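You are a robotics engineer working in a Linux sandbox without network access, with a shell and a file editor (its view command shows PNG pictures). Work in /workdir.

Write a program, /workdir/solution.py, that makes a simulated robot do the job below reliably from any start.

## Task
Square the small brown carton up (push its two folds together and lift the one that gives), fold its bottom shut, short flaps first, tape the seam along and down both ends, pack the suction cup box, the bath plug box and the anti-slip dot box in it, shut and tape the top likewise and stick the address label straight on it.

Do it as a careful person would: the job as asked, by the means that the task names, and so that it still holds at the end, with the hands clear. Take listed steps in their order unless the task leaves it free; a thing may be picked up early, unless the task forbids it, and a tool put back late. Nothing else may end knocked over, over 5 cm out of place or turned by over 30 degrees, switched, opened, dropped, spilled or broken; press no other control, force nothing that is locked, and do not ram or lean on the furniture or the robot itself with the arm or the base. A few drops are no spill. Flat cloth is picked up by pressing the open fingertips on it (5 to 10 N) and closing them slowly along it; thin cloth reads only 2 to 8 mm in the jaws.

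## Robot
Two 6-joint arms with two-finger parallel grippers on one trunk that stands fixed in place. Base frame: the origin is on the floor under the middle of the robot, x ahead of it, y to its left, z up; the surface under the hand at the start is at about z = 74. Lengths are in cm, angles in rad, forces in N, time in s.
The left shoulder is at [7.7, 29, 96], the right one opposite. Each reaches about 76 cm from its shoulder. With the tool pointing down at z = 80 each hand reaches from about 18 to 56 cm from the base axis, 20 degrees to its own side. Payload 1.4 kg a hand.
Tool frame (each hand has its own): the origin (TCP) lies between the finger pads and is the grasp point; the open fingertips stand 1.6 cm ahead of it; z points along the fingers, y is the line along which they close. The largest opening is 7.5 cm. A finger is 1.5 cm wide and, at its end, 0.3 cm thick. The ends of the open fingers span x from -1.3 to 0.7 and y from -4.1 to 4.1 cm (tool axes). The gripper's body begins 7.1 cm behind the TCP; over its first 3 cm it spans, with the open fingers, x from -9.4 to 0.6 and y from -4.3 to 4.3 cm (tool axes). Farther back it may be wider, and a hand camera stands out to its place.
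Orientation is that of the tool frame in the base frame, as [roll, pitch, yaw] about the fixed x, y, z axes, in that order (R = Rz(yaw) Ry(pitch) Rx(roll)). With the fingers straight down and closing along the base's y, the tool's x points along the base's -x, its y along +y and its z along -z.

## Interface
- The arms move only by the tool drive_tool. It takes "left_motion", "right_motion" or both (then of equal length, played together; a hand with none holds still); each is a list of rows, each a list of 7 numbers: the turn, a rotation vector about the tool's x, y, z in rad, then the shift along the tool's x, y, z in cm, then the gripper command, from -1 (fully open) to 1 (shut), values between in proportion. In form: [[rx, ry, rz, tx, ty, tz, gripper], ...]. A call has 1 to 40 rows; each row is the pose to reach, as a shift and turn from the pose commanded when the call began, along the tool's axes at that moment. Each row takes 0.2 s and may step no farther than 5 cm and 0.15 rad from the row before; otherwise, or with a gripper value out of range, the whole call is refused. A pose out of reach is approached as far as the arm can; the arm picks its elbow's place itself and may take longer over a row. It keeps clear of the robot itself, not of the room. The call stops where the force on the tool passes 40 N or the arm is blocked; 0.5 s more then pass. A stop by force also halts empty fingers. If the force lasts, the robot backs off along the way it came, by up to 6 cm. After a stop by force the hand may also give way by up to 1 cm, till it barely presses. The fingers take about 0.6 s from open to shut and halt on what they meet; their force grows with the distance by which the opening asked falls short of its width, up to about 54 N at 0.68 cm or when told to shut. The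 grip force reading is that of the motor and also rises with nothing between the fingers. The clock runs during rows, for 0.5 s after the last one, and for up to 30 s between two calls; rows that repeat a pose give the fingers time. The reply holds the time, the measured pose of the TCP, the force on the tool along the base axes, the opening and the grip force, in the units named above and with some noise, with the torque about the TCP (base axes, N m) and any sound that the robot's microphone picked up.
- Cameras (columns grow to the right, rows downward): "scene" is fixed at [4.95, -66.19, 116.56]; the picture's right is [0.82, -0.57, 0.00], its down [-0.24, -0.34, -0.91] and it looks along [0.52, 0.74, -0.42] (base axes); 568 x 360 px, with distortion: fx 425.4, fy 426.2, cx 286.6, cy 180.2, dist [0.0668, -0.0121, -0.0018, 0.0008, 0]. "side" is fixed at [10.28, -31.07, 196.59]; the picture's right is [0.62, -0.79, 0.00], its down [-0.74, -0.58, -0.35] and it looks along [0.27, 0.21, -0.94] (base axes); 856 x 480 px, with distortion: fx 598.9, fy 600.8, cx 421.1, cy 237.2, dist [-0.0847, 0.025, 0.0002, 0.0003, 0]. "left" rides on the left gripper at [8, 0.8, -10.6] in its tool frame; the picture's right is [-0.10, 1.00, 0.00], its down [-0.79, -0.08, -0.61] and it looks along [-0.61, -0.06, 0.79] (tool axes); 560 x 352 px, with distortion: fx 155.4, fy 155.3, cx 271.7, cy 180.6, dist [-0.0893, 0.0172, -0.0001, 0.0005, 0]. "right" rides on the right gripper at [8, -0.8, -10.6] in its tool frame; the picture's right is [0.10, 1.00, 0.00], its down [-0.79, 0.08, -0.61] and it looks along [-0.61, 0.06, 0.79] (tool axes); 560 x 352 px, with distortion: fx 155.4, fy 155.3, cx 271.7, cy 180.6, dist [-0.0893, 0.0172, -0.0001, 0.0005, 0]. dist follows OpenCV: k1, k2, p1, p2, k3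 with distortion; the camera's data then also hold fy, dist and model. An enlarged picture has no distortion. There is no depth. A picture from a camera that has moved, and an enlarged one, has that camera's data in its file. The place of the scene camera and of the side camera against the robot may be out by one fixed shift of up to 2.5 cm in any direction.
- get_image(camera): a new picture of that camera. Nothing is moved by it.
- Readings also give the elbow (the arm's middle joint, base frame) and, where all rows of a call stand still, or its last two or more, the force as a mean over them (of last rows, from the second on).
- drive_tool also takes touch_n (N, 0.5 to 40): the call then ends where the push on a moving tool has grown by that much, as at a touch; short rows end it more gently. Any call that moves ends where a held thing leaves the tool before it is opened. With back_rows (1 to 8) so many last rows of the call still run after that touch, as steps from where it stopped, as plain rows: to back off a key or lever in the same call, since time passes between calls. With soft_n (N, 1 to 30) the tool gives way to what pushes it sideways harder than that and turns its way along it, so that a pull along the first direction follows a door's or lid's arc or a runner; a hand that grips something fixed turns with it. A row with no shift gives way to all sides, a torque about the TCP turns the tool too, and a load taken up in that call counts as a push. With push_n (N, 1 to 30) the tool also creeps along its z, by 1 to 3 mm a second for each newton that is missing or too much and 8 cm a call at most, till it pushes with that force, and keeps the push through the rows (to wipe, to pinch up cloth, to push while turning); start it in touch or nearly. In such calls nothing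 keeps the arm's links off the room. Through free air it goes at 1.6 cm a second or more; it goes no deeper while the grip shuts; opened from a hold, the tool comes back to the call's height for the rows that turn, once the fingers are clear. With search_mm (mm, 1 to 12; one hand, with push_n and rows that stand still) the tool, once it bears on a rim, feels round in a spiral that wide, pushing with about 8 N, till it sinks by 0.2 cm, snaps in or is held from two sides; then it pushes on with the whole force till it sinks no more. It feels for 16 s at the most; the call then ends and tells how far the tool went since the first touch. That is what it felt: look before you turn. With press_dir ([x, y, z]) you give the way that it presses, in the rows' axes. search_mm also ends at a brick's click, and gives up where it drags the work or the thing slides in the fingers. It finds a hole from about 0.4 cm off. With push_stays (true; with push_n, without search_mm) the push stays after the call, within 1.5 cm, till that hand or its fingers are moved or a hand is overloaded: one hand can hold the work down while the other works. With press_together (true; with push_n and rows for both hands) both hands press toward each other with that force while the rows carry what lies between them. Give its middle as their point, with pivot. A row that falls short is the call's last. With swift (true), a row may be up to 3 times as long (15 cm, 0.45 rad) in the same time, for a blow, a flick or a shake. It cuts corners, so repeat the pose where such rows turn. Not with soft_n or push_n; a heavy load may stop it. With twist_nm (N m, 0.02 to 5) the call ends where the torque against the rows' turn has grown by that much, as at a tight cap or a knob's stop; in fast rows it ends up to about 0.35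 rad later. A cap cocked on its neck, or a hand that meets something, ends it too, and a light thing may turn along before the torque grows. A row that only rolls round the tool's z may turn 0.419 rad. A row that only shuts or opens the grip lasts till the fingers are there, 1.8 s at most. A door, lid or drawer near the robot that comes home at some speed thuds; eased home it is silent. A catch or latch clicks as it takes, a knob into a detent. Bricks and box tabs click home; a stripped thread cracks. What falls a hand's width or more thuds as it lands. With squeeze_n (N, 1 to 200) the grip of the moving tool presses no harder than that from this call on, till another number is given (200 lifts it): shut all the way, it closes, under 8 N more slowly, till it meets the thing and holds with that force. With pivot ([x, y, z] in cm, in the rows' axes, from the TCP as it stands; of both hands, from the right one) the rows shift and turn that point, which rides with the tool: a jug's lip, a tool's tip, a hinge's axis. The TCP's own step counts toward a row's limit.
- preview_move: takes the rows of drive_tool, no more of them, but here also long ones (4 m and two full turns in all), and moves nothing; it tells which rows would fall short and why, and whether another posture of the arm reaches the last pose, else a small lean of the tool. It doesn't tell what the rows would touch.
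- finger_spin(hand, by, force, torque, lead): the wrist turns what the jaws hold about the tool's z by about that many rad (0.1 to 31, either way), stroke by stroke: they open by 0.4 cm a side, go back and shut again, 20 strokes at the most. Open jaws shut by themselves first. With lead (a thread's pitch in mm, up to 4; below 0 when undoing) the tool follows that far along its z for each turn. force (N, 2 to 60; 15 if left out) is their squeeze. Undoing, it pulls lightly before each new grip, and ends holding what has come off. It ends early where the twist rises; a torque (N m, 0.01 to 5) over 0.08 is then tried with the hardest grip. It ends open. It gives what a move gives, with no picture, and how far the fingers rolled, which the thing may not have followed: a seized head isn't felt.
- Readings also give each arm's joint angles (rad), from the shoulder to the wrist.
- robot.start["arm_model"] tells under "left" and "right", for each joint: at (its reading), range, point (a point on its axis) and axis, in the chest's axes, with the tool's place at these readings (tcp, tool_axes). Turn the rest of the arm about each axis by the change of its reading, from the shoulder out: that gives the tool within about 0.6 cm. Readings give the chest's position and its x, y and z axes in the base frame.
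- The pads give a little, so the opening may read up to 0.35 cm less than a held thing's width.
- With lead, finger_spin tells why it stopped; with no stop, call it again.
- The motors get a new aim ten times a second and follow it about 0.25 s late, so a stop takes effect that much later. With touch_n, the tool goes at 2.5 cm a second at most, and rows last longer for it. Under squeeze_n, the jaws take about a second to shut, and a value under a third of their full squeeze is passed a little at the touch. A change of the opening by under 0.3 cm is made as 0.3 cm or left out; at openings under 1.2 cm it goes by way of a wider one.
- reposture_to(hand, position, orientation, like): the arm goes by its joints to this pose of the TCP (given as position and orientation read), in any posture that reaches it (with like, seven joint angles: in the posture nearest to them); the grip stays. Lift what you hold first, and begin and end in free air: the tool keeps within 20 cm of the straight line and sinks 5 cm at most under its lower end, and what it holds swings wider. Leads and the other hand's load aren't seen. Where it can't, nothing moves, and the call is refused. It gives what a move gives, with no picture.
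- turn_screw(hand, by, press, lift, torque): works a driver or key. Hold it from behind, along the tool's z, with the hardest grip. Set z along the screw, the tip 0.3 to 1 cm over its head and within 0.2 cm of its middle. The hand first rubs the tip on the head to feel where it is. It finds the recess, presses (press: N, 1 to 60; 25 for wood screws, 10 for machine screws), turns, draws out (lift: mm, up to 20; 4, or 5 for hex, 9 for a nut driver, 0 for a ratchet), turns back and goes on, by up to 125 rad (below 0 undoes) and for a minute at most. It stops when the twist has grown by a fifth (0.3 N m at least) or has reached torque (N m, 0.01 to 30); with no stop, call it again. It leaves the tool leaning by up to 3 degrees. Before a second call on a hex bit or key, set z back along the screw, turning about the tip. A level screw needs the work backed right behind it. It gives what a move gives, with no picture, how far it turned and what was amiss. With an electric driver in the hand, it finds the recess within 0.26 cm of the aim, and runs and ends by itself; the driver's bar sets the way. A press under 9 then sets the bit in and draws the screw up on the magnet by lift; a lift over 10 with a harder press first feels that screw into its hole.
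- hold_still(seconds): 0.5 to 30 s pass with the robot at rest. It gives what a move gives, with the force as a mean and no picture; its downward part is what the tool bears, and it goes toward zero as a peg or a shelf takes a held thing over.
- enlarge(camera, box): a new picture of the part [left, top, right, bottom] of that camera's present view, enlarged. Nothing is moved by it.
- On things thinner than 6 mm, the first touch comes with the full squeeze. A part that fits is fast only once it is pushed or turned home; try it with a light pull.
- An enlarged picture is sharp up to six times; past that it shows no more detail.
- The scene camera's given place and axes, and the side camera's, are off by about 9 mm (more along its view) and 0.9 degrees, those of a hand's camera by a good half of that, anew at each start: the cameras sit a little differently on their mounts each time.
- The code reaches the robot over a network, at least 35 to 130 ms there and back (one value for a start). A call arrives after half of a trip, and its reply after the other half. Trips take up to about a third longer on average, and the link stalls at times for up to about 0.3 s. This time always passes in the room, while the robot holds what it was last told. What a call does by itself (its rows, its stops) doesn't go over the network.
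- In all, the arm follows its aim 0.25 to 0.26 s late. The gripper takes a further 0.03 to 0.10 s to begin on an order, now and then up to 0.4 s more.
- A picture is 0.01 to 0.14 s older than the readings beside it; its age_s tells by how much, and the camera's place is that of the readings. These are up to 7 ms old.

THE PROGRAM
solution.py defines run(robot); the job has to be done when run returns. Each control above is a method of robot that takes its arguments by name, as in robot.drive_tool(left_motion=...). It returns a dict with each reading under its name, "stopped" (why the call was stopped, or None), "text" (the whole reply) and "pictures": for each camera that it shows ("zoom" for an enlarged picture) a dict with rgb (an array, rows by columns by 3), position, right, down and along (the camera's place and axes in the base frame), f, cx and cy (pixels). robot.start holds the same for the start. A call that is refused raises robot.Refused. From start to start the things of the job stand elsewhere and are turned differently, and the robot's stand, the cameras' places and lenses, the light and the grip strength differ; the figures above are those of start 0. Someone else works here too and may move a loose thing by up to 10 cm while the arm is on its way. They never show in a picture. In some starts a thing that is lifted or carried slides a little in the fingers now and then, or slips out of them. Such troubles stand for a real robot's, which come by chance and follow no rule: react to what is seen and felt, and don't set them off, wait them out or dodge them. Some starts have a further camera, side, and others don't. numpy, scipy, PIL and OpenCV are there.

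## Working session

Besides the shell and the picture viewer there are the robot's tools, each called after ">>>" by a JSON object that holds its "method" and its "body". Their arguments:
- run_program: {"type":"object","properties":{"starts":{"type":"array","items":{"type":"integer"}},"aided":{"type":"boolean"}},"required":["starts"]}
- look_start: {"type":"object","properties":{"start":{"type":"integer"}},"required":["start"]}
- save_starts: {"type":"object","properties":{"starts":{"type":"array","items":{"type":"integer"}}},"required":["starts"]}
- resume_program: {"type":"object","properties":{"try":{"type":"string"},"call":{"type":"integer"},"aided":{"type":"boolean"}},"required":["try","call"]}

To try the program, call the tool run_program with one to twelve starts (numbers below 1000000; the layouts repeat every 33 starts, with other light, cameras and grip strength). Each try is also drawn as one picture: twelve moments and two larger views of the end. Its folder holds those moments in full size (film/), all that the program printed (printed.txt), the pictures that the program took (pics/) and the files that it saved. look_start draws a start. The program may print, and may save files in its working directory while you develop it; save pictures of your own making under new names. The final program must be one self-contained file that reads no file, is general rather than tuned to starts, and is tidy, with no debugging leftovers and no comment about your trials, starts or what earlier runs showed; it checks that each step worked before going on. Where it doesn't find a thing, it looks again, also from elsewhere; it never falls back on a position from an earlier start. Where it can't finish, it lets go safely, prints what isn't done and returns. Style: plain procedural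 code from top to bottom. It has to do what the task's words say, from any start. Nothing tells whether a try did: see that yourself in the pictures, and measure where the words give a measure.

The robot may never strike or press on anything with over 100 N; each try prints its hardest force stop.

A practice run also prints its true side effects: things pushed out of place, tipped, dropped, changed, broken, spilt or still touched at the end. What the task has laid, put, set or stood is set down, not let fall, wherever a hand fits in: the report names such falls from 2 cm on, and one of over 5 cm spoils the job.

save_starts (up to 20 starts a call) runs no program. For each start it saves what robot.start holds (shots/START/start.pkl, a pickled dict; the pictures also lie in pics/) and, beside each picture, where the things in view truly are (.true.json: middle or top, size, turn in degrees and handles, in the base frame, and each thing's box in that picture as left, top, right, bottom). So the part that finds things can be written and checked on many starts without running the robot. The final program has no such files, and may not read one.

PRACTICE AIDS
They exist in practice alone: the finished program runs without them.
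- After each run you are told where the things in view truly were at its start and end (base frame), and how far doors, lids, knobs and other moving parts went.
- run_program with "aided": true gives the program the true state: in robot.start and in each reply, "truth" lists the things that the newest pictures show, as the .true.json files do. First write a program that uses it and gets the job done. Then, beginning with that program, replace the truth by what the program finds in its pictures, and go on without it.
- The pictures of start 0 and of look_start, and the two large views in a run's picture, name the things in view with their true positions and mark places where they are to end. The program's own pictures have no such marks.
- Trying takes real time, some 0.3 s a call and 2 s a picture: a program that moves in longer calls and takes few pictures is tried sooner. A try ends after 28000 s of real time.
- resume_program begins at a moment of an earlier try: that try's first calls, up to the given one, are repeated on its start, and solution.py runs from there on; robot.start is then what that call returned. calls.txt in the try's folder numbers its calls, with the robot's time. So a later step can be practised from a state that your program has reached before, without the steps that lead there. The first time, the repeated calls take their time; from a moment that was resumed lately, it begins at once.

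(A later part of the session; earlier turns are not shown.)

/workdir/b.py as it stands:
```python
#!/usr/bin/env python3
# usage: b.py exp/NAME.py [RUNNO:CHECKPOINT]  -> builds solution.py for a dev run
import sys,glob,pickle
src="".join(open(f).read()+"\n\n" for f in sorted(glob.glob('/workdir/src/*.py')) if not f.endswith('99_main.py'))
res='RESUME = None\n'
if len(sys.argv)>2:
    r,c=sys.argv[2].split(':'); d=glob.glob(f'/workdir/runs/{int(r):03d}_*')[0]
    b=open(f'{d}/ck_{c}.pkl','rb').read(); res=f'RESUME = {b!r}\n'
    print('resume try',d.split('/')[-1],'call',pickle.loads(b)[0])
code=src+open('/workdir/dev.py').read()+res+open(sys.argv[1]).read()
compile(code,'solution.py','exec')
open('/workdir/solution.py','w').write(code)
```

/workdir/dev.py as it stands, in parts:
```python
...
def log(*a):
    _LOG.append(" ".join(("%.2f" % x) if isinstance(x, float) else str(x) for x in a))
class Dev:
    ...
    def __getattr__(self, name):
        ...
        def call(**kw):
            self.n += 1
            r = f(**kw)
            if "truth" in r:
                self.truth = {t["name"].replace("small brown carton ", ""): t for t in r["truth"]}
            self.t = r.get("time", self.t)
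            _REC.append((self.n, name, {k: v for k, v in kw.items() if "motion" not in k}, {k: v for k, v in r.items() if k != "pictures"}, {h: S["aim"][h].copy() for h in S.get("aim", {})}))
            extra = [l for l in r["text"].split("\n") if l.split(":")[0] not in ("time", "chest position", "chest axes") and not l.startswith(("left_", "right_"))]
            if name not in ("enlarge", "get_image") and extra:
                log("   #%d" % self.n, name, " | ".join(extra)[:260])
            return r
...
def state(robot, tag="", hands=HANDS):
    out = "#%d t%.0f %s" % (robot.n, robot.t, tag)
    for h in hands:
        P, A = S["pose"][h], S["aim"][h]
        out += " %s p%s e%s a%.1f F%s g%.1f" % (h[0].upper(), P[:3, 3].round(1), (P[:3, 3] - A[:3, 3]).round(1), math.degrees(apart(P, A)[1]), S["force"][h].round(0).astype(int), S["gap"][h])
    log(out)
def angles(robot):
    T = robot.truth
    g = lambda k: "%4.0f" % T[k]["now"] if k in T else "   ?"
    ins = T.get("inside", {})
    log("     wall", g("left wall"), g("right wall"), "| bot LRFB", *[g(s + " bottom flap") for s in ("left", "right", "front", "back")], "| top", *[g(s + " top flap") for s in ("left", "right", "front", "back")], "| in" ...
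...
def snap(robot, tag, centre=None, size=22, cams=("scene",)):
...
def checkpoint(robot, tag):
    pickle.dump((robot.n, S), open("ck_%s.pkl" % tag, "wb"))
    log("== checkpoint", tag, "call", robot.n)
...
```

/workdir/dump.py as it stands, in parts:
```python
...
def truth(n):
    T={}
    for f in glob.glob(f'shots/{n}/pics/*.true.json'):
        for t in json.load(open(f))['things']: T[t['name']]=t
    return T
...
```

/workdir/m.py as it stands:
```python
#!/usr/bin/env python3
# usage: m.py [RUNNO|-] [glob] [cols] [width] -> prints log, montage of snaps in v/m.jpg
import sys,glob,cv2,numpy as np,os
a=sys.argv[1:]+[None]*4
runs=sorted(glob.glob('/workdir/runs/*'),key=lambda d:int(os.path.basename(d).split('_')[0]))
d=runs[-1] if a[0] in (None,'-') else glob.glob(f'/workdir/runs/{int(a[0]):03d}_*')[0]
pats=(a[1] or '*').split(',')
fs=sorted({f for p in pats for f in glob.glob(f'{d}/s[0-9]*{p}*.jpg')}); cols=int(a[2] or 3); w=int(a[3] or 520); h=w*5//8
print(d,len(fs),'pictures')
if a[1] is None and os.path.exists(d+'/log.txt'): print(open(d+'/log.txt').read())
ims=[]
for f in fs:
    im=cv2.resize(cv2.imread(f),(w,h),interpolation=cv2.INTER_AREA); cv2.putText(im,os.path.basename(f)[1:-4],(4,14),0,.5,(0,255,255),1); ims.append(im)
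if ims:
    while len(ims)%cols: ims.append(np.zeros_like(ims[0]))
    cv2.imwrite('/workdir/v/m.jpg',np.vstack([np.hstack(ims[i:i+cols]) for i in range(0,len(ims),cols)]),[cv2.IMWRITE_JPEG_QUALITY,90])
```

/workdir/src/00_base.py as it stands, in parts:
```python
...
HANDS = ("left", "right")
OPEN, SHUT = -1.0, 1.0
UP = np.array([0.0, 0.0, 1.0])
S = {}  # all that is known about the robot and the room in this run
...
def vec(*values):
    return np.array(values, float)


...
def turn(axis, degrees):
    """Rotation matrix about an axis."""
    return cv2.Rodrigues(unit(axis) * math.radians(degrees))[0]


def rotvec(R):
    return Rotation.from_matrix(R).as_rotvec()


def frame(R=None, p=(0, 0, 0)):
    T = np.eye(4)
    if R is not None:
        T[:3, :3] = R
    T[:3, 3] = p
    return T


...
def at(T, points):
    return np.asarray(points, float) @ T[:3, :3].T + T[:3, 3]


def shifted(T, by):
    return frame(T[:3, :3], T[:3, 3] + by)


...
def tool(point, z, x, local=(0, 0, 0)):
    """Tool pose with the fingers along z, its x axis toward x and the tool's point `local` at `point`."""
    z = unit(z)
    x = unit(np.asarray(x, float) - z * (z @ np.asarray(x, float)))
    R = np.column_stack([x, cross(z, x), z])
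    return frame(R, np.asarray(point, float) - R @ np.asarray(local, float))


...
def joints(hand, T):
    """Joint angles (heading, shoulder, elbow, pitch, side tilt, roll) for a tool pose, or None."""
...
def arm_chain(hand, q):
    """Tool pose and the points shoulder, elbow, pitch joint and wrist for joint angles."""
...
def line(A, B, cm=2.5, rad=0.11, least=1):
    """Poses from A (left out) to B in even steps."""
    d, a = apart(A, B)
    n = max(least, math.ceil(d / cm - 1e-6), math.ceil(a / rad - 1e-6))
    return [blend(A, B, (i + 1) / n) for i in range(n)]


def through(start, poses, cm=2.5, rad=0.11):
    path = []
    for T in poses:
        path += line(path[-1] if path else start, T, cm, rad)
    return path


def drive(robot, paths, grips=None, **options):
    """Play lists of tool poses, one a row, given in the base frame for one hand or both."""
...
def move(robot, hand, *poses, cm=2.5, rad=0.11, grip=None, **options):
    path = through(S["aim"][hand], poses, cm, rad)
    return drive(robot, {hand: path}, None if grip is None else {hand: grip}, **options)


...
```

View /workdir/v/m.jpg

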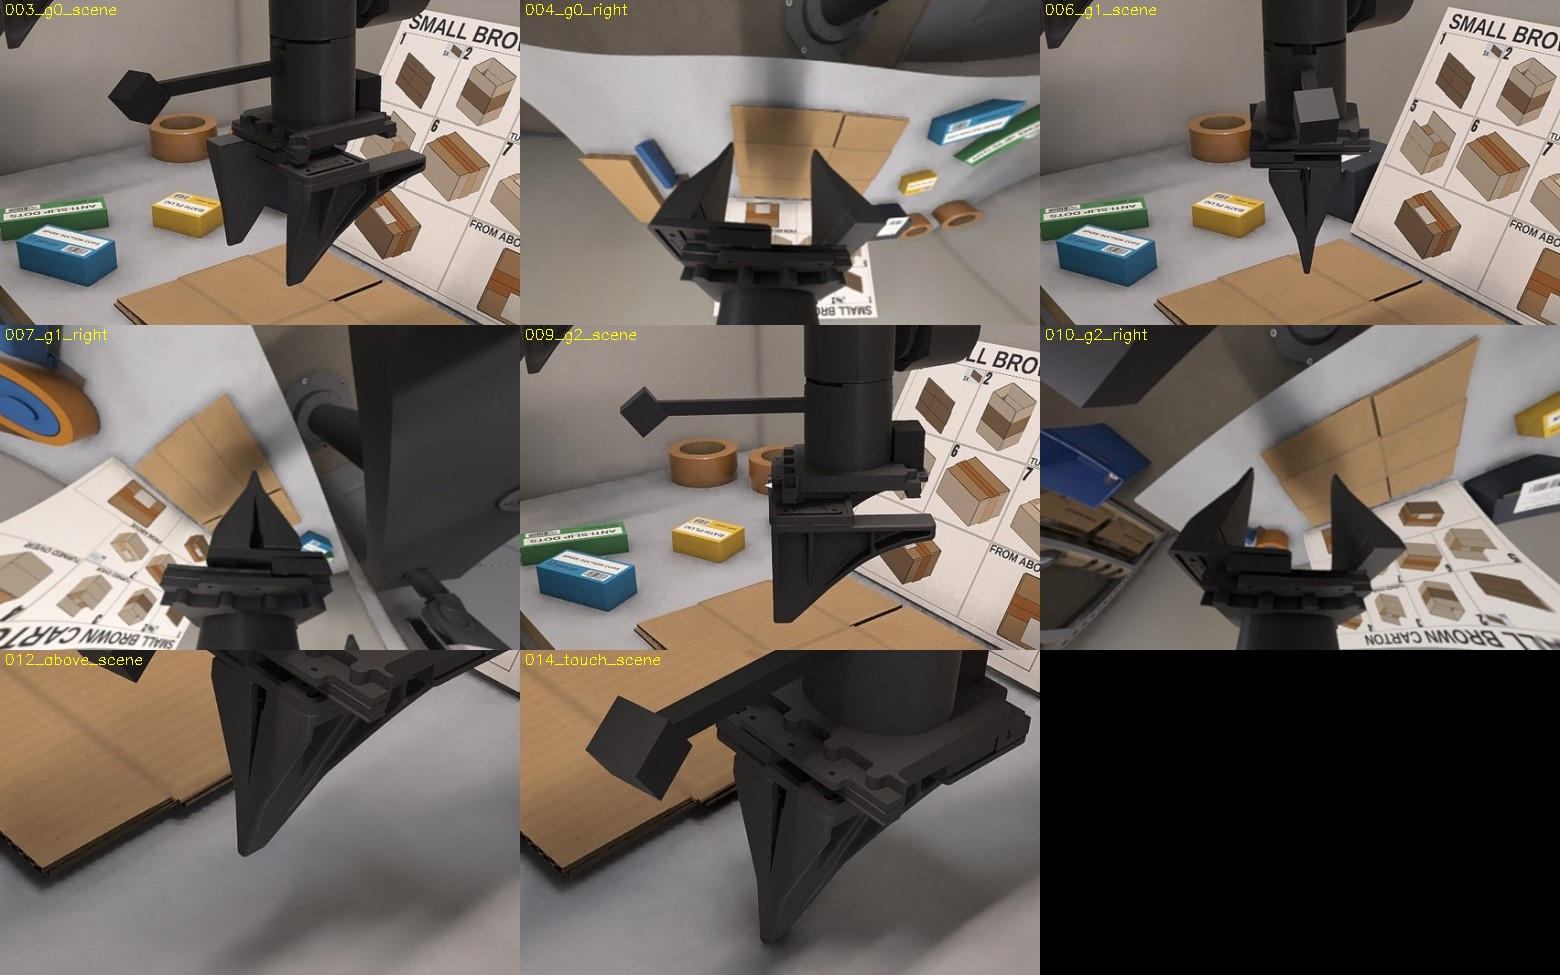

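```bash
cd /workdir; python3 -c "
import pickle
R=pickle.load(open('runs/004_start0/rec.pkl','rb'))
for n,name,kw,r,aim in R: print(n,name,len(r.get('truth',[])),end='; ')
for t in R[-1][3]['truth']:
    if 'gun' in t['name'] or 'stack' in t['name']: print(t)
print(R[12][3]['stopped'])
"
sed -i 's/not l.startswith(("left_", "right_"))\]/not l.startswith(("left_", "right_")) and "joints allow" not in l]/' dev.py
```

```text
1 drive_tool 16; 2 drive_tool 16; 3 enlarge 16; 4 get_image 16; 5 drive_tool 16; 6 enlarge 16; 7 get_image 16; 8 drive_tool 16; 9 enlarge 16; 10 get_image 16; 11 drive_tool 16; 12 enlarge 16; 13 drive_tool 16; 14 enlarge 16; 15 drive_tool 16; 16 drive_tool 16; 17 drive_tool 16; 18 drive_tool 16; 19 drive_tool 16; 20 drive_tool 16; 21 drive_tool 16; 22 drive_tool 16; 23 drive_tool 16; 24 drive_tool 16; 25 drive_tool 16; 26 drive_tool 16; 27 drive_tool 16; 28 drive_tool 16; 29 drive_tool 16; 30 drive_tool 16; 31 drive_tool 16; 32 drive_tool 16; {'name': 'blue tape gun', 'centre': [56.2, -48.0, 76.9], 'size': [30.7, 12.5, 5.8], 'yaw': 12.0, 'tilt': 0, 'foot_top_z': [74.0, 79.8], 'handles': [[47.5, -51.7, 76.9]]}
{'name': 'wrapping paper stack', 'centre': [62.7, -65.6, 75.2], 'size': [14.2, 30.0, 2.5], 'yaw': -87.0, 'tilt': 0, 'foot_top_z': [74.0, 76.5]}
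stopped in row 12 (right hand): the force on the tool changed by as much as was asked; the commanded pose now lies on the row's line, as far along as the tool got
```

```bash
cd /workdir; cat >> dev.py <<'E'
def true_flat(robot):
    ins = robot.truth["inside"]
    R = turn(UP, ins["yaw"] + 90)
    p = vec(*ins["top"][:2], 74) + R[:, 0] * 4.5
    return frame(R, p)
E
cat > exp/e2.py <<'E'
TIP = (0, 0, 1.6)
def experiment(robot):
    F = true_flat(robot); S["F"] = F
    S["dev_centre"] = at(F, (0, -5, 8))
    def tp(p, lean):
        a = math.radians(lean)
        return F @ tool(p, (0, math.sin(a), -math.cos(a)), (-1, 0, 0), TIP)
    def both(L, R, **kw):
        return drive(robot, {"left": through(S["aim"]["left"], L), "right": through(S["aim"]["right"], R)}, **kw)
    both([tp((0, 13, 8), 0)], [tp((0, -29, 8), 25)], grips={"left": SHUT, "right": SHUT})
    both([tp((0, 13, -0.3), 0)], [tp((0, -28.5, -0.3), 25)]); state(robot, "down")
    snap(robot, "down")
    drive(robot, {"left": line(S["aim"]["left"], tp((0, 11.3, -0.3), 0), 0.5), "right": line(S["aim"]["right"], tp((0, -25, -0.3), 25), 0.5)}); state(robot, "push"); angles(robot)
    snap(robot, "push")
    for a0, a1 in [(0, 15), (15, 30), (30, 50)]:
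        P = [tp((0, -11 - 13 * math.cos(math.radians(a)), 13 * math.sin(math.radians(a))), 25 + a * .4) for a in np.linspace(a0, a1, 5)[1:]]
        move(robot, "right", *P, cm=1.0); state(robot, "arc%d" % a1); angles(robot)
        snap(robot, "arc%d" % a1); angles(robot)
    move(robot, "left", tp((0, 11.3, -0.3), -45)); state(robot, "lean"); angles(robot)
    for a0, a1 in [(50, 75), (75, 92)]:
        P = [tp((0, -11 - 13 * math.cos(math.radians(a)), 13 * math.sin(math.radians(a))), 25 + a * .4) for a in np.linspace(a0, a1, 5)[1:]]
        move(robot, "right", *P, cm=1.0); state(robot, "arc%d" % a1)
        snap(robot, "arc%d" % a1); angles(robot)
    checkpoint(robot, "sq")
    move(robot, "right", tp((0, -26, 13), 60), cm=1); state(robot, "off")
    snap(robot, "off"); angles(robot)
    robot.hold_still(seconds=10)
    snap(robot, "later"); angles(robot)
E
./b.py exp/e2.py
```

```text
(no output)
```

>>> {"method": "run_program", "body": {"starts": [0], "aided": true}}

```text
start 0: the program ran to its end; ended at 33 s after 20 calls; force stops 0; side effects: order carton left is still touched; order carton right is still touched; picture: runs/005_start0/film.png
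truly, at the start (base frame, cm): suction cup box middle [30.2, 14.2, 75.8], turned -61.0 degrees; small brown carton inside top [39.8, -7.0, 81.8], turned -87.0 degrees; bath plug box middle [47.3, 17.1, 75.5], turned 116.0 degrees; anti-slip dot box middle [32.8, 26.1, 75.3], turned 164.0 degrees; address label middle [60.8, 14.3, 81.5], turned -78.0 degrees; small brown carton left bottom flap middle [35.6, -3.7, 74.8], turned to 0.0 degrees (shut 90.0, open 0.0); small brown carton front bottom flap middle [35.4, -7.3, 74.2], turned to 0.0 degrees (shut 90.0, open 0.0); small brown carton back bottom flap middle [36.1, -22.2, 75.1], turned to 0.0 degrees (shut 90.0, open 0.0); small brown carton left wall middle [44.1, -3.3, 74.8], turned to 2.0 degrees (shut 90.0, open 0.0); small brown carton right bottom flap middle [36.6, -25.7, 74.4], turned to -0.0 degrees (shut 90.0, open 0.0); small brown carton back wall middle [44.9, -21.8, 75.1], turned to 178.0 degrees (shut 90.0, open 0.0); small brown carton right wall middle [45.1, -25.3, 74.4], turned to 2.0 degrees (shut 90.0, open 0.0); small brown carton left top flap middle [52.6, -2.9, 74.8], turned to 0.0 degrees (shut 90.0, open 0.0); small brown carton front top flap middle [53.1, -6.4, 74.2], turned to 0.0 degrees (shut 90.0, open 0.0); small brown carton back top flap middle [53.8, -21.4, 75.1], turned to 0.0 degrees (shut 90.0, open 0.0); label feeder middle [64.1, 15.0, 77.7], turned -78.0 degrees
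truly, at the end (base frame, cm): small brown carton middle [43.6, -5.1, 79.0], turned -87.0 degrees; suction cup box middle [30.2, 14.2, 75.8], turned -61.0 degrees; small brown carton inside top [38.9, -2.0, 85.9], turned -87.0 degrees; bath plug box middle [47.3, 17.1, 75.5], turned 116.0 degrees; anti-slip dot box middle [32.8, 26.1, 75.3], turned 164.0 degrees; address label middle [60.8, 14.3, 81.5], turned -78.0 degrees; small brown carton right wall middle [44.4, -21.6, 87.3], turned to 2.1 degrees (shut 90.0, open 0.0); small brown carton left wall middle [43.4, -1.7, 78.0], turned to 2.1 degrees (shut 90.0, open 0.0); small brown carton back wall middle [44.3, -18.2, 86.4], turned to 177.9 degrees (shut 90.0, open 0.0); small brown carton right top flap middle [52.9, -21.2, 87.4], turned to 0.6 degrees (shut 90.0, open 0.0); small brown carton right bottom flap middle [36.0, -22.1, 87.3], turned to -0.0 degrees (shut 90.0, open 0.0); small brown carton left top flap middle [51.9, -1.2, 78.0], turned to 0.0 degrees (shut 90.0, open 0.0); small brown carton back top flap middle [53.1, -17.7, 86.4], turned to -0.3 degrees (shut 90.0, open 0.0); small brown carton left bottom flap middle [34.9, -2.1, 78.0], turned to -0.2 degrees (shut 90.0, open 0.0); small brown carton back bottom flap middle [35.4, -18.7, 86.4], turned to 0.0 degrees (shut 90.0, open 0.0); small brown carton front top flap middle [52.4, -4.7, 79.0], turned to -0.0 degrees (shut 90.0, open 0.0)
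truly, parts that move: small brown carton left bottom flap turns from 90 (shut) to 0 (open) degrees: 0 at the start, -0.2 to 0 on the way, -0.2 at the end; small brown carton front bottom flap turns from 90 (shut) to 0 (open) degrees: 0 at the start, 0 to 0.6 on the way, 0.6 at the end; small brown carton back bottom flap turns from 90 (shut) to 0 (open) degrees: 0 at the start, 0 to 0 on the way, 0 at the end; small brown carton left wall turns from 90 (shut) to 0 (open) degrees: 2 at the start, 2 to 2.1 on the way, 2.1 at the end; small brown carton right bottom flap turns from 90 (shut) to 0 (open) degrees: -0 at the start, -0 to -0 on the way, -0 at the end; small brown carton back wall turns from 90 (shut) to 0 (open) degrees: 178 at the start, 177.9 to 178 on the way, 177.9 at the end; small brown carton right wall turns from 90 (shut) to 0 (open) degrees: 2 at the start, 2 to 2.1 on the way, 2.1 at the end; small brown carton left top flap turns from 90 (shut) to 0 (open) degrees: 0 at the start, 0 to 0 on the way, 0 at the end
```

```bash
cd /workdir; ./m.py
```

```text
/workdir/runs/005_start0 9 pictures
#2 t5 down L p[43.9  6.1 76.2] e[ 0.2 -0.2  0.9] a1.1 F[0 0 0] g0.0 R p[ 46.1 -36.2  75.9] e[ 0.3 -0.3  0.7] a0.9 F[-2  0  1] g0.0
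#4 t8 push L p[43.9  4.9 75.7] e[0.2 0.3 0.4] a0.7 F[-3  2  1] g0.0 R p[ 46.1 -33.5  75.6] e[ 0.5 -1.1  0.4] a1.7 F[ 4 -4  3] g0.0
     wall    2    2 | bot LRFB    0   -0    0    0 | top    0   -0    0    0 | in [39.8, -7.2, 81.9] -87.00
#6 t9 arc15 L p[43.6  5.6 75.8] e[-0.1  1.   0.5] a1.9 F[-3  4  1] g0.0 R p[ 45.6 -32.7  77.2] e[ 0.  -1.6 -1.5] a4.1 F[ 0 -3 -2] g0.0
     wall    2    2 | bot LRFB    0   -0    0    0 | top    0   -0    0    0 | in [39.3, -6.1, 82.3] -87.00
     wall    2    2 | bot LRFB    0   -0    0    0 | top    0   -0    0    0 | in [39.3, -6.1, 82.3] -87.00
#8 t11 arc30 L p[43.5  6.2 75.8] e[-0.2  1.7  0.5] a3.2 F[-3  5  0] g0.0 R p[ 45.5 -31.9  80.1] e[ 0.  -1.9 -1.6] a4.4 F[ 2 -5  0] g0.0
     wall    2    2 | bot LRFB    0   -0    0    0 | top    0   -0    0    0 | in [39.2, -4.8, 83.1] -87.00
     wall    2    2 | bot LRFB    0   -0    0    0 | top    0   -0    0    0 | in [39.2, -4.8, 83.1] -87.00
#10 t13 arc50 L p[43.4  7.3 75.9] e[-0.3  2.8  0.6] a5.5 F[-2  8  1] g0.0 R p[ 45.6 -30.1  83.4] e[ 0.3 -2.9 -1.7] a5.6 F[-2 -6  0] g0.0
     wall    2    2 | bot LRFB    0   -0    0    0 | top    0   -0    0    0 | in [39.2, -2.8, 84.0] -87.00
     wall    2    2 | bot LRFB    0   -0    0    0 | top    0   -0    0    0 | in [39.2, -2.8, 84.0] -87.00
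#12 t16 lean L p[43.4  7.9 74.9] e[-0.3  2.3  0.1] a5.5 F[-1  9  4] g0.0 R p[ 45.7 -29.8  83.6] e[ 0.3 -2.6 -1.5] a5.2 F[ 1 -6  1] g0.0
     wall    2    2 | bot LRFB    0   -0    0    0 | top    0   -0    0    0 | in [39.1, -2.5, 84.1] -87.00
#13 t18 arc75 L p[43.8  6.9 75. ] e[0.2 1.2 0.1] a2.9 F[0 2 1] g0.0 R p[ 45.7 -22.7  87.3] e[ 0.6 -0.3 -0.2] a2.4 F[ 2 -3  0] g0.0
     wall    2    2 | bot LRFB   -0   -0    ?    0 | top    0    1   -0   -0 | in [38.8, -0.5, 86.3] -87.00
#15 t20 arc92 L p[43.8  6.9 74.9] e[0.2 1.3 0. ] a3.0 F[-1  6  2] g0.0 R p[ 45.6 -20.9  89. ] e[ 0.7 -2.2  1.2] a2.8 F[  1 -12   6] g0.0
     wall    2    2 | bot LRFB   -0   -0    ?    0 | top    0    1   -0   -0 | in [38.9, 0.1, 86.5] -87.00
== checkpoint sq call 16
   #17 drive_tool right hand out of reach, approached as far as the arm can: row 9 (row 9: joint 4 at its end (1 is at the shoulder); short by 0.6 cm and 0.0 rad)
#17 t22 off L p[43.8  6.2 75.2] e[0.2 0.6 0.4] a1.1 F[-2  1  2] g0.0 R p[ 45.4 -26.6  88. ] e[-0.3  7.5  0.2] a1.1 F[-2  1  0] g0.0
     wall    2    2 | bot LRFB   -0   -0    1    0 | top    0    1   -0   -0 | in [38.9, -2.0, 85.9] -87.00
     wall    2    2 | bot LRFB   -0   -0    1    0 | top    0    1   -0   -0 | in [38.9, -2.0, 85.9] -87.00
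real time 36 s, calls 20, sim 33 s
```

View /workdir/v/m.jpg

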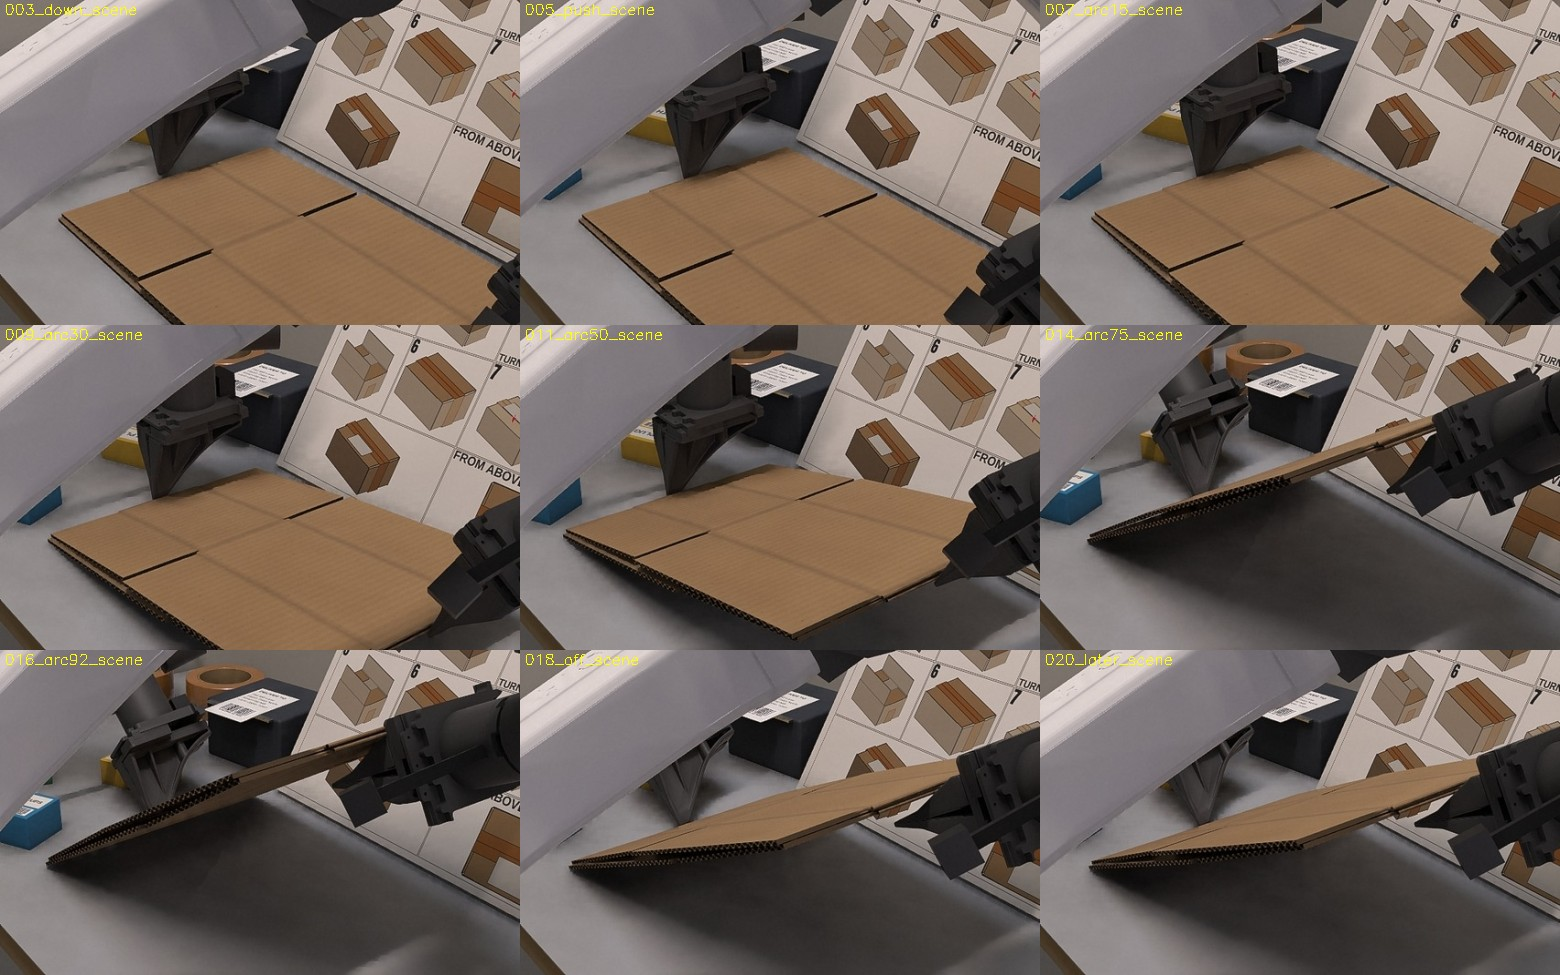

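```bash
cd /workdir; cat > exp/e3.py <<'E'
TIP = (0, 0, 1.6)
def experiment(robot):
    F = true_flat(robot); S["F"] = F
    S["dev_centre"] = at(F, (0, -8, 5))
    def tp(p, lean):
        a = math.radians(lean)
        return F @ tool(p, (0, math.sin(a), -math.cos(a)), (-1, 0, 0), TIP)
    def both(L, R, cm=2.5, **kw):
        return drive(robot, {"left": through(S["aim"]["left"], L, cm), "right": through(S["aim"]["right"], R, cm)}, **kw)
    both([tp((0, 13, 8), -25)], [tp((0, -29, 8), 40)], grips={"left": SHUT, "right": SHUT})
    both([tp((0, 13, -0.8), -25)], [tp((0, -28.5, -0.8), 40)]); state(robot, "down")
    checkpoint(robot, "down")
    for k in range(1, 10):
        both([tp((0, 11.3 - k, -0.8), -25)], [tp((0, -26.3 + k, -0.8), 40)], cm=0.5); state(robot, "push%d" % k); angles(robot)
        if k % 3 == 0: snap(robot, "push", size=25)
        if robot.truth["left wall"]["now"] > 8: break
    snap(robot, "end", size=25)
    checkpoint(robot, "pushed")
E
./b.py exp/e3.py
```

```text
(no output)
```

>>> {"method": "run_program", "body": {"starts": [0], "aided": true}}

```text
start 0: the program ran to its end; ended at 17 s after 15 calls; force stops 0; side effects: order carton is still touched; order carton right is still touched; order carton left is still touched; picture: runs/006_start0/film.png
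truly, at the start (base frame, cm): suction cup box middle [30.2, 14.2, 75.8], turned -61.0 degrees; small brown carton inside top [39.8, -7.0, 81.8], turned -87.0 degrees; bath plug box middle [47.3, 17.1, 75.5], turned 116.0 degrees; anti-slip dot box middle [32.8, 26.1, 75.3], turned 164.0 degrees; address label middle [60.8, 14.3, 81.5], turned -78.0 degrees; small brown carton left bottom flap middle [35.6, -3.7, 74.8], turned to 0.0 degrees (shut 90.0, open 0.0); small brown carton front bottom flap middle [35.4, -7.3, 74.2], turned to 0.0 degrees (shut 90.0, open 0.0); small brown carton back bottom flap middle [36.1, -22.2, 75.1], turned to 0.0 degrees (shut 90.0, open 0.0); small brown carton left wall middle [44.1, -3.3, 74.8], turned to 2.0 degrees (shut 90.0, open 0.0); small brown carton right bottom flap middle [36.6, -25.7, 74.4], turned to -0.0 degrees (shut 90.0, open 0.0); small brown carton back wall middle [44.9, -21.8, 75.1], turned to 178.0 degrees (shut 90.0, open 0.0); small brown carton right wall middle [45.1, -25.3, 74.4], turned to 2.0 degrees (shut 90.0, open 0.0); small brown carton left top flap middle [52.6, -2.9, 74.8], turned to 0.0 degrees (shut 90.0, open 0.0); small brown carton front top flap middle [53.1, -6.4, 74.2], turned to 0.0 degrees (shut 90.0, open 0.0); small brown carton back top flap middle [53.8, -21.4, 75.1], turned to 0.0 degrees (shut 90.0, open 0.0); label feeder middle [64.1, 15.0, 77.7], turned -78.0 degrees
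truly, at the end (base frame, cm): suction cup box middle [30.2, 14.2, 75.8], turned -61.0 degrees; small brown carton inside top [39.8, -7.6, 81.9], turned -87.0 degrees; bath plug box middle [47.3, 17.1, 75.5], turned 116.0 degrees; anti-slip dot box middle [32.8, 26.1, 75.3], turned 164.0 degrees; address label middle [60.8, 14.3, 81.5], turned -78.0 degrees; small brown carton left wall middle [44.1, -3.9, 74.8], turned to 2.0 degrees (shut 90.0, open 0.0); small brown carton right wall middle [45.1, -25.9, 74.4], turned to 2.0 degrees (shut 90.0, open 0.0); small brown carton left bottom flap middle [35.6, -4.3, 74.8], turned to 0.0 degrees (shut 90.0, open 0.0); small brown carton back wall middle [44.9, -22.4, 75.1], turned to 178.0 degrees (shut 90.0, open 0.0); small brown carton left top flap middle [52.6, -3.5, 74.8], turned to 0.0 degrees (shut 90.0, open 0.0); small brown carton right bottom flap middle [36.6, -26.2, 74.4], turned to -0.0 degrees (shut 90.0, open 0.0); small brown carton back top flap middle [53.8, -22.0, 75.1], turned to 0.0 degrees (shut 90.0, open 0.0); small brown carton front bottom flap middle [35.4, -7.8, 74.2], turned to 0.0 degrees (shut 90.0, open 0.0); small brown carton front top flap middle [53.2, -7.0, 74.2], turned to 0.0 degrees (shut 90.0, open 0.0); small brown carton back bottom flap middle [36.1, -22.8, 75.1], turned to 0.0 degrees (shut 90.0, open 0.0); blue tape gun middle [56.4, -47.8, 76.9], turned 8.0 degrees
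truly, parts that move: small brown carton left bottom flap turns from 90 (shut) to 0 (open) degrees: 0 at the start, 0 to 0 on the way, 0 at the end; small brown carton front bottom flap turns from 90 (shut) to 0 (open) degrees: 0 at the start, 0 to 0 on the way, 0 at the end; small brown carton back bottom flap turns from 90 (shut) to 0 (open) degrees: 0 at the start, 0 to 0 on the way, 0 at the end; small brown carton left wall turns from 90 (shut) to 0 (open) degrees: 2 at the start, 2 to 2 on the way, 2 at the end; small brown carton right bottom flap turns from 90 (shut) to 0 (open) degrees: -0 at the start, -0 to -0 on the way, -0 at the end; small brown carton back wall turns from 90 (shut) to 0 (open) degrees: 178 at the start, 178 to 178 on the way, 178 at the end; small brown carton right wall turns from 90 (shut) to 0 (open) degrees: 2 at the start, 2 to 2 on the way, 2 at the end; small brown carton left top flap turns from 90 (shut) to 0 (open) degrees: 0 at the start, 0 to 0 on the way, 0 at the end
```

```bash
cd /workdir; ./m.py
```

```text
/workdir/runs/006_start0 4 pictures
#2 t5 down L p[43.8  6.7 75.3] e[ 0.2 -0.2  0.7] a0.6 F[ 2 -1 -1] g0.0 R p[ 46.3 -36.4  76.3] e[ 0.5 -0.1  1.9] a1.4 F[-2  0  5] g0.0
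== checkpoint down call 2
#3 t7 push1 L p[43.7  4.8 75.2] e[-0.   0.6  0.5] a0.4 F[-3  1  1] g0.0 R p[ 46.4 -34.3  75.4] e[ 0.8 -1.3  1. ] a2.3 F[ 4 -5  4] g0.0
     wall    2    2 | bot LRFB    0   -0    0    0 | top    0   -0    0    0 | in [39.8, -7.6, 81.8] -88.00
#4 t8 push2 L p[43.7  4.6 75.2] e[-0.1  1.4  0.5] a1.5 F[-3  5  2] g0.0 R p[ 46.4 -34.2  75.5] e[ 0.8 -2.1  1. ] a3.2 F[ 2 -8  5] g0.0
     wall    2    2 | bot LRFB    0   -0    0    0 | top    0   -0    0    0 | in [39.8, -7.6, 81.8] -88.00
#5 t10 push3 L p[43.7  4.6 75.2] e[-0.1  2.4  0.6] a3.1 F[-3  7  4] g0.0 R p[ 46.4 -34.1  75.5] e[ 0.9 -3.   1. ] a4.1 F[  2 -10   7] g0.0
     wall    2    2 | bot LRFB    0   -0    0    0 | top    0   -0    0    0 | in [39.8, -7.6, 81.9] -88.00
#7 t11 push4 L p[43.7  4.5 75.3] e[-0.2  3.3  0.6] a5.0 F[-2 10  7] g0.0 R p[ 46.4 -33.9  75.5] e[ 0.9 -3.9  1. ] a5.6 F[  2 -12   6] g0.0
     wall    2    2 | bot LRFB    0   -0    0    0 | top    0   -0    0    0 | in [39.8, -7.6, 81.8] -88.00
#8 t12 push5 L p[43.7  4.5 75.3] e[-0.3  4.3  0.7] a6.6 F[-5 12  7] g0.0 R p[ 46.4 -33.8  75.5] e[ 1.  -4.8  1.1] a7.0 F[  1 -14   8] g0.0
     wall    2    2 | bot LRFB    0   -0    0    0 | top    0   -0    0    0 | in [39.8, -7.6, 81.8] -88.00
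#9 t13 push6 L p[43.7  4.4 75.4] e[-0.3  5.2  0.7] a8.4 F[-5 14 10] g0.0 R p[ 46.5 -33.7  75.5] e[ 1.1 -5.7  1. ] a8.7 F[ -1 -17  11] g0.0
     wall    2    2 | bot LRFB    0   -0    0    0 | top    0   -0    0    0 | in [39.8, -7.6, 81.8] -88.00
#11 t14 push7 L p[43.7  4.3 75.4] e[-0.4  6.1  0.8] a10.3 F[-5 16 10] g0.0 R p[ 46.5 -33.6  75.5] e[ 1.2 -6.6  1. ] a10.4 F[  1 -17  10] g0.0
     wall    2    2 | bot LRFB    0   -0    0    0 | top    0   -0    0    0 | in [39.8, -7.6, 81.8] -88.00
#12 t15 push8 L p[43.6  4.2 75.5] e[-0.4  7.   0.8] a12.2 F[-5 16 12] g0.0 R p[ 46.6 -33.5  75.5] e[ 1.3 -7.4  1.1] a12.3 F[ -1 -19  11] g0.0
     wall    2    2 | bot LRFB    0   -0    0    0 | top    0   -0    0    0 | in [39.8, -7.6, 81.9] -88.00
#13 t16 push9 L p[43.6  4.1 75.5] e[-0.5  7.9  0.8] a14.0 F[-4 19 11] g0.0 R p[ 46.6 -33.4  75.5] e[ 1.3 -8.3  1.1] a14.2 F[  0 -22  13] g0.0
     wall    2    2 | bot LRFB    0   -0    0    0 | top    0   -0    0    0 | in [39.8, -7.6, 81.9] -87.00
== checkpoint pushed call 15
real time 19 s, calls 15, sim 16 s
```

```bash
cd /workdir; cat > exp/e4.py <<'E'
TIP = (0, 0, 1.6)
def experiment(robot):
    F = S["F"]
    def by(L, R, cm=0.5):
        drive(robot, {"left": line(S["aim"]["left"], shifted(S["aim"]["left"], F[:3, :3] @ vec(*L)), cm), "right": line(S["aim"]["right"], shifted(S["aim"]["right"], F[:3, :3] @ vec(*R)), cm)})
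        state(robot, "%s %s" % (L, R)); T = robot.truth; log("    ", T["left wall"]["now"], T["left wall"]["centre"], T["right wall"]["centre"])
        return T["left wall"]["now"] > 10
    for k in range(6):
        if by((0, 0, 0.3), (0, 0, 1.2)): break
    snap(robot, "lift", size=25)
    for k in range(6):
        if by((0, -1, 0.2), (0, 1, 0.2)): break
    snap(robot, "end", size=25)
    checkpoint(robot, "pushed")
E
./b.py exp/e4.py 6:pushed
```

```text
resume try 006_start0 call 15
```

>>> {"method": "resume_program", "body": {"try": "006_start0", "call": 15, "aided": true}}

```text
start 0: the program ran to its end; ended at 32 s after 14 calls; force stops 0; side effects: order carton right is still touched; order carton left is still touched; picture: runs/007_start0/film.png
truly, at the start (base frame, cm): suction cup box middle [30.2, 14.2, 75.8], turned -61.0 degrees; small brown carton inside top [39.8, -7.0, 81.8], turned -87.0 degrees; bath plug box middle [47.3, 17.1, 75.5], turned 116.0 degrees; anti-slip dot box middle [32.8, 26.1, 75.3], turned 164.0 degrees; address label middle [60.8, 14.3, 81.5], turned -78.0 degrees; small brown carton left bottom flap middle [35.6, -3.7, 74.8], turned to 0.0 degrees (shut 90.0, open 0.0); small brown carton front bottom flap middle [35.4, -7.3, 74.2], turned to 0.0 degrees (shut 90.0, open 0.0); small brown carton back bottom flap middle [36.1, -22.2, 75.1], turned to 0.0 degrees (shut 90.0, open 0.0); small brown carton left wall middle [44.1, -3.3, 74.8], turned to 2.0 degrees (shut 90.0, open 0.0); small brown carton right bottom flap middle [36.6, -25.7, 74.4], turned to -0.0 degrees (shut 90.0, open 0.0); small brown carton back wall middle [44.9, -21.8, 75.1], turned to 178.0 degrees (shut 90.0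, open 0.0); small brown carton right wall middle [45.1, -25.3, 74.4], turned to 2.0 degrees (shut 90.0, open 0.0); small brown carton left top flap middle [52.6, -2.9, 74.8], turned to 0.0 degrees (shut 90.0, open 0.0); small brown carton front top flap middle [53.1, -6.4, 74.2], turned to 0.0 degrees (shut 90.0, open 0.0); small brown carton back top flap middle [53.8, -21.4, 75.1], turned to 0.0 degrees (shut 90.0, open 0.0); label feeder middle [64.1, 15.0, 77.7], turned -78.0 degrees
truly, at the end (base frame, cm): suction cup box middle [30.2, 14.2, 75.8], turned -61.0 degrees; small brown carton inside top [41.0, -6.7, 83.2], turned -81.0 degrees; bath plug box middle [47.3, 17.1, 75.5], turned 116.0 degrees; anti-slip dot box middle [32.8, 26.1, 75.3], turned 164.0 degrees; address label middle [60.8, 14.3, 81.5], turned -78.0 degrees; small brown carton left wall middle [44.9, -3.4, 75.8], turned to 2.0 degrees (shut 90.0, open 0.0); small brown carton right wall middle [48.5, -25.0, 78.3], turned to 2.0 degrees (shut 90.0, open 0.0); small brown carton left bottom flap middle [36.6, -4.8, 75.8], turned to 0.0 degrees (shut 90.0, open 0.0); small brown carton left top flap middle [53.3, -2.0, 75.8], turned to 0.0 degrees (shut 90.0, open 0.0); small brown carton back wall middle [48.0, -21.5, 78.4], turned to 178.0 degrees (shut 90.0, open 0.0); small brown carton right bottom flap middle [40.2, -26.4, 78.2], turned to -0.0 degrees (shut 90.0, open 0.0); small brown carton back top flap middle [56.7, -20.0, 78.4], turned to 0.0 degrees (shut 90.0, open 0.0); small brown carton front bottom flap middle [36.8, -8.4, 75.6], turned to 0.1 degrees (shut 90.0, open 0.0); small brown carton front top flap middle [54.3, -5.5, 75.6], turned to 0.0 degrees (shut 90.0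, open 0.0); small brown carton back bottom flap middle [39.2, -22.9, 78.4], turned to 0.0 degrees (shut 90.0, open 0.0); blue tape gun middle [56.4, -47.8, 76.9], turned 8.0 degrees
truly, parts that move: small brown carton left bottom flap turns from 90 (shut) to 0 (open) degrees: 0 at the start, 0 to 0 on the way, 0 at the end; small brown carton front bottom flap turns from 90 (shut) to 0 (open) degrees: 0 at the start, 0 to 0.1 on the way, 0.1 at the end; small brown carton back bottom flap turns from 90 (shut) to 0 (open) degrees: 0 at the start, 0 to 0 on the way, 0 at the end; small brown carton left wall turns from 90 (shut) to 0 (open) degrees: 2 at the start, 2 to 2 on the way, 2 at the end; small brown carton right bottom flap turns from 90 (shut) to 0 (open) degrees: -0 at the start, -0 to -0 on the way, -0 at the end; small brown carton back wall turns from 90 (shut) to 0 (open) degrees: 178 at the start, 178 to 178 on the way, 178 at the end; small brown carton right wall turns from 90 (shut) to 0 (open) degrees: 2 at the start, 2 to 2 on the way, 2 at the end; small brown carton left top flap turns from 90 (shut) to 0 (open) degrees: 0 at the start, 0 to 0 on the way, 0 at the end
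```

```bash
cd /workdir; ./m.py
```

```text
/workdir/runs/007_start0 2 pictures
#16 t18 (0, 0, 0.3) (0, 0, 1.2) L p[43.6  4.1 75.5] e[-0.5  7.9  0.5] a14.0 F[-3 19 11] g0.0 R p[ 46.5 -33.4  75.6] e[ 1.3 -8.3 -0.1] a14.5 F[  0 -20   8] g0.0
     2.00 [44.1, -3.9, 74.8] [45.1, -25.9, 74.4]
#17 t19 (0, 0, 0.3) (0, 0, 1.2) L p[43.6  4.1 75.5] e[-0.5  7.9  0.2] a14.0 F[-3 18 14] g0.0 R p[ 46.5 -33.3  75.6] e[ 1.3 -8.3 -1.2] a15.6 F[  2 -20   4] g0.0
     2.00 [44.1, -3.9, 74.8] [45.1, -25.9, 74.4]
#18 t20 (0, 0, 0.3) (0, 0, 1.2) L p[43.6  4.1 75.5] e[-0.5  7.9 -0. ] a14.0 F[-2 18 11] g0.0 R p[ 46.7 -33.3  75.8] e[ 1.4 -8.2 -2.3] a16.2 F[  2 -19   1] g0.0
     2.00 [44.2, -3.9, 74.8] [45.3, -25.9, 74.4]
#19 t22 (0, 0, 0.3) (0, 0, 1.2) L p[43.6  4.1 75.5] e[-0.5  7.9 -0.3] a14.0 F[-2 17 10] g0.0 R p[ 47.3 -33.2  76.6] e[ 2.1 -8.2 -2.6] a17.1 F[  3 -16  -1] g0.0
     2.00 [44.3, -3.8, 75.0] [45.8, -25.8, 75.1]
#20 t23 (0, 0, 0.3) (0, 0, 1.2) L p[43.6  4.1 75.5] e[-0.5  7.9 -0.6] a14.0 F[-1 18  9] g0.0 R p[ 47.6 -33.2  77.7] e[ 2.4 -8.1 -2.8] a17.7 F[  2 -16  -1] g0.0
     2.00 [44.4, -3.8, 75.2] [46.1, -25.8, 75.9]
#21 t24 (0, 0, 0.3) (0, 0, 1.2) L p[43.6  4.1 75.5] e[-0.5  7.9 -0.9] a14.1 F[-1 17  8] g0.0 R p[ 47.7 -33.1  78.8] e[ 2.4 -8.  -2.8] a17.7 F[  2 -15   0] g0.0
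     2.00 [44.4, -3.8, 75.5] [46.2, -25.7, 76.9]
#23 t26 (0, -1, 0.2) (0, 1, 0.2) L p[43.6  4.1 75.6] e[-0.6  8.9 -1.1] a16.6 F[-4 19  5] g0.0 R p[ 48.2 -32.8  79.6] e[ 3.  -8.8 -2.2] a18.6 F[  3 -19   0] g0.0
     2.00 [44.5, -3.8, 75.6] [46.6, -25.6, 77.5]
#24 t27 (0, -1, 0.2) (0, 1, 0.2) L p[43.6  4.  75.6] e[-0.6  9.7 -1.2] a18.7 F[-5 19  6] g0.0 R p[ 48.5 -32.7  79.6] e[ 3.3 -9.7 -2.4] a20.2 F[  3 -20   1] g0.0
     2.00 [44.6, -3.8, 75.6] [46.8, -25.6, 77.5]
#25 t28 (0, -1, 0.2) (0, 1, 0.2) L p[43.6  3.9 75.7] e[-0.6 10.7 -1.4] a20.7 F[-6 20  8] g0.0 R p[ 48.8 -32.5  79.8] e[  3.7 -10.4  -2.4] a22.1 F[  5 -21   1] g0.0
     2.00 [44.6, -3.7, 75.6] [47.1, -25.5, 77.6]
#26 t29 (0, -1, 0.2) (0, 1, 0.2) L p[43.6  4.  75.8] e[-0.7 11.8 -1.5] a23.2 F[-6 24  7] g0.0 R p[ 49.3 -32.2  80.1] e[  4.2 -11.2  -2.3] a23.8 F[  4 -23   3] g0.0
     2.00 [44.7, -3.6, 75.7] [47.5, -25.4, 77.9]
#27 t31 (0, -1, 0.2) (0, 1, 0.2) L p[43.6  4.1 75.8] e[-0.8 12.9 -1.6] a25.6 F[-8 27  7] g0.0 R p[ 49.9 -31.9  80.3] e[  4.9 -11.8  -2.3] a25.7 F[  5 -24   1] g0.0
     2.00 [44.8, -3.5, 75.7] [48.1, -25.2, 78.0]
#28 t32 (0, -1, 0.2) (0, 1, 0.2) L p[43.5  4.2 76. ] e[-1.  14.  -1.7] a27.9 F[-6 26  7] g0.0 R p[ 50.4 -31.6  80.6] e[  5.5 -12.5  -2.2] a27.4 F[  6 -24   3] g0.0
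     2.00 [44.9, -3.4, 75.8] [48.5, -25.0, 78.3]
== checkpoint pushed call 29
real time 21 s, calls 29, sim 32 s
```

```bash
cd /workdir; cat > fitk.py <<'E'
exec(open('src/00_base.py').read())
import pickle,sys,glob
np.set_printoptions(precision=3,suppress=True,linewidth=200)
def jac(hand,q):
    T=arm_chain(hand,q)[0]; J=np.zeros((6,6))
    for i in range(6):
        d=np.zeros(6); d[i]=1e-4; U=arm_chain(hand,q+d)[0]
        J[:3,i]=(U[:3,3]-T[:3,3])/1e-4/100; J[3:,i]=rotvec(U[:3,:3]@T[:3,:3].T)/1e-4
    return J
X=[];Y=[]
for f in glob.glob('runs/00[4567]*/rec.pkl'):
    R=pickle.load(open(f,'rb'))
    for i,(n,name,kw,r,aim) in enumerate(R[:-1]):
        if name!='drive_tool' or r['stopped'] or 'out of reach' in r['text']: continue
        aim=R[i+1][4]
        for h in HANDS:
            P=frame(Rotation.from_euler('xyz',r[h+'_orientation']).as_matrix(),r[h+'_position'])
            q=joints(h,P); qa=joints(h,aim[h])
            if qa is None: continue
            tau=jac(h,q).T@np.r_[r[h+'_ft_force'],r[h+'_wrist_torque']]
            X.append(q-qa); Y.append(tau)
X=np.array(X);Y=np.array(Y)
for i in range(6):
    k=(X[:,i]@Y[:,i])/(X[:,i]@X[:,i]); print(i,'k',k.round(1),'res',np.std(Y[:,i]-k*X[:,i]).round(2),'range',X[:,i].min().round(3),X[:,i].max().round(3))
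print(np.c_[X,Y][np.argsort(-np.abs(X).sum(1))[:3]])
E
python3 fitk.py
```

```text
0 k 73.0 res 0.43 range -0.145 0.117
1 k 54.0 res 1.09 range -0.062 0.019
2 k 81.5 res 0.61 range -0.038 0.046
3 k 13.8 res 0.44 range -0.158 0.356
4 k 10.7 res 0.13 range -0.385 0.31
5 k 9.9 res 0.06 range -0.123 0.095
[[  0.117  -0.018   0.046   0.356   0.31    0.095   8.533   0.476   3.989   4.646   3.221   0.963]
 [  0.11   -0.017   0.039   0.326   0.289   0.091   8.32    0.906   4.87    5.17    3.234   1.113]
 [ -0.145  -0.015  -0.037  -0.158  -0.385  -0.123 -10.555  -2.53   -3.699  -2.201  -3.931  -1.12 ]]
```

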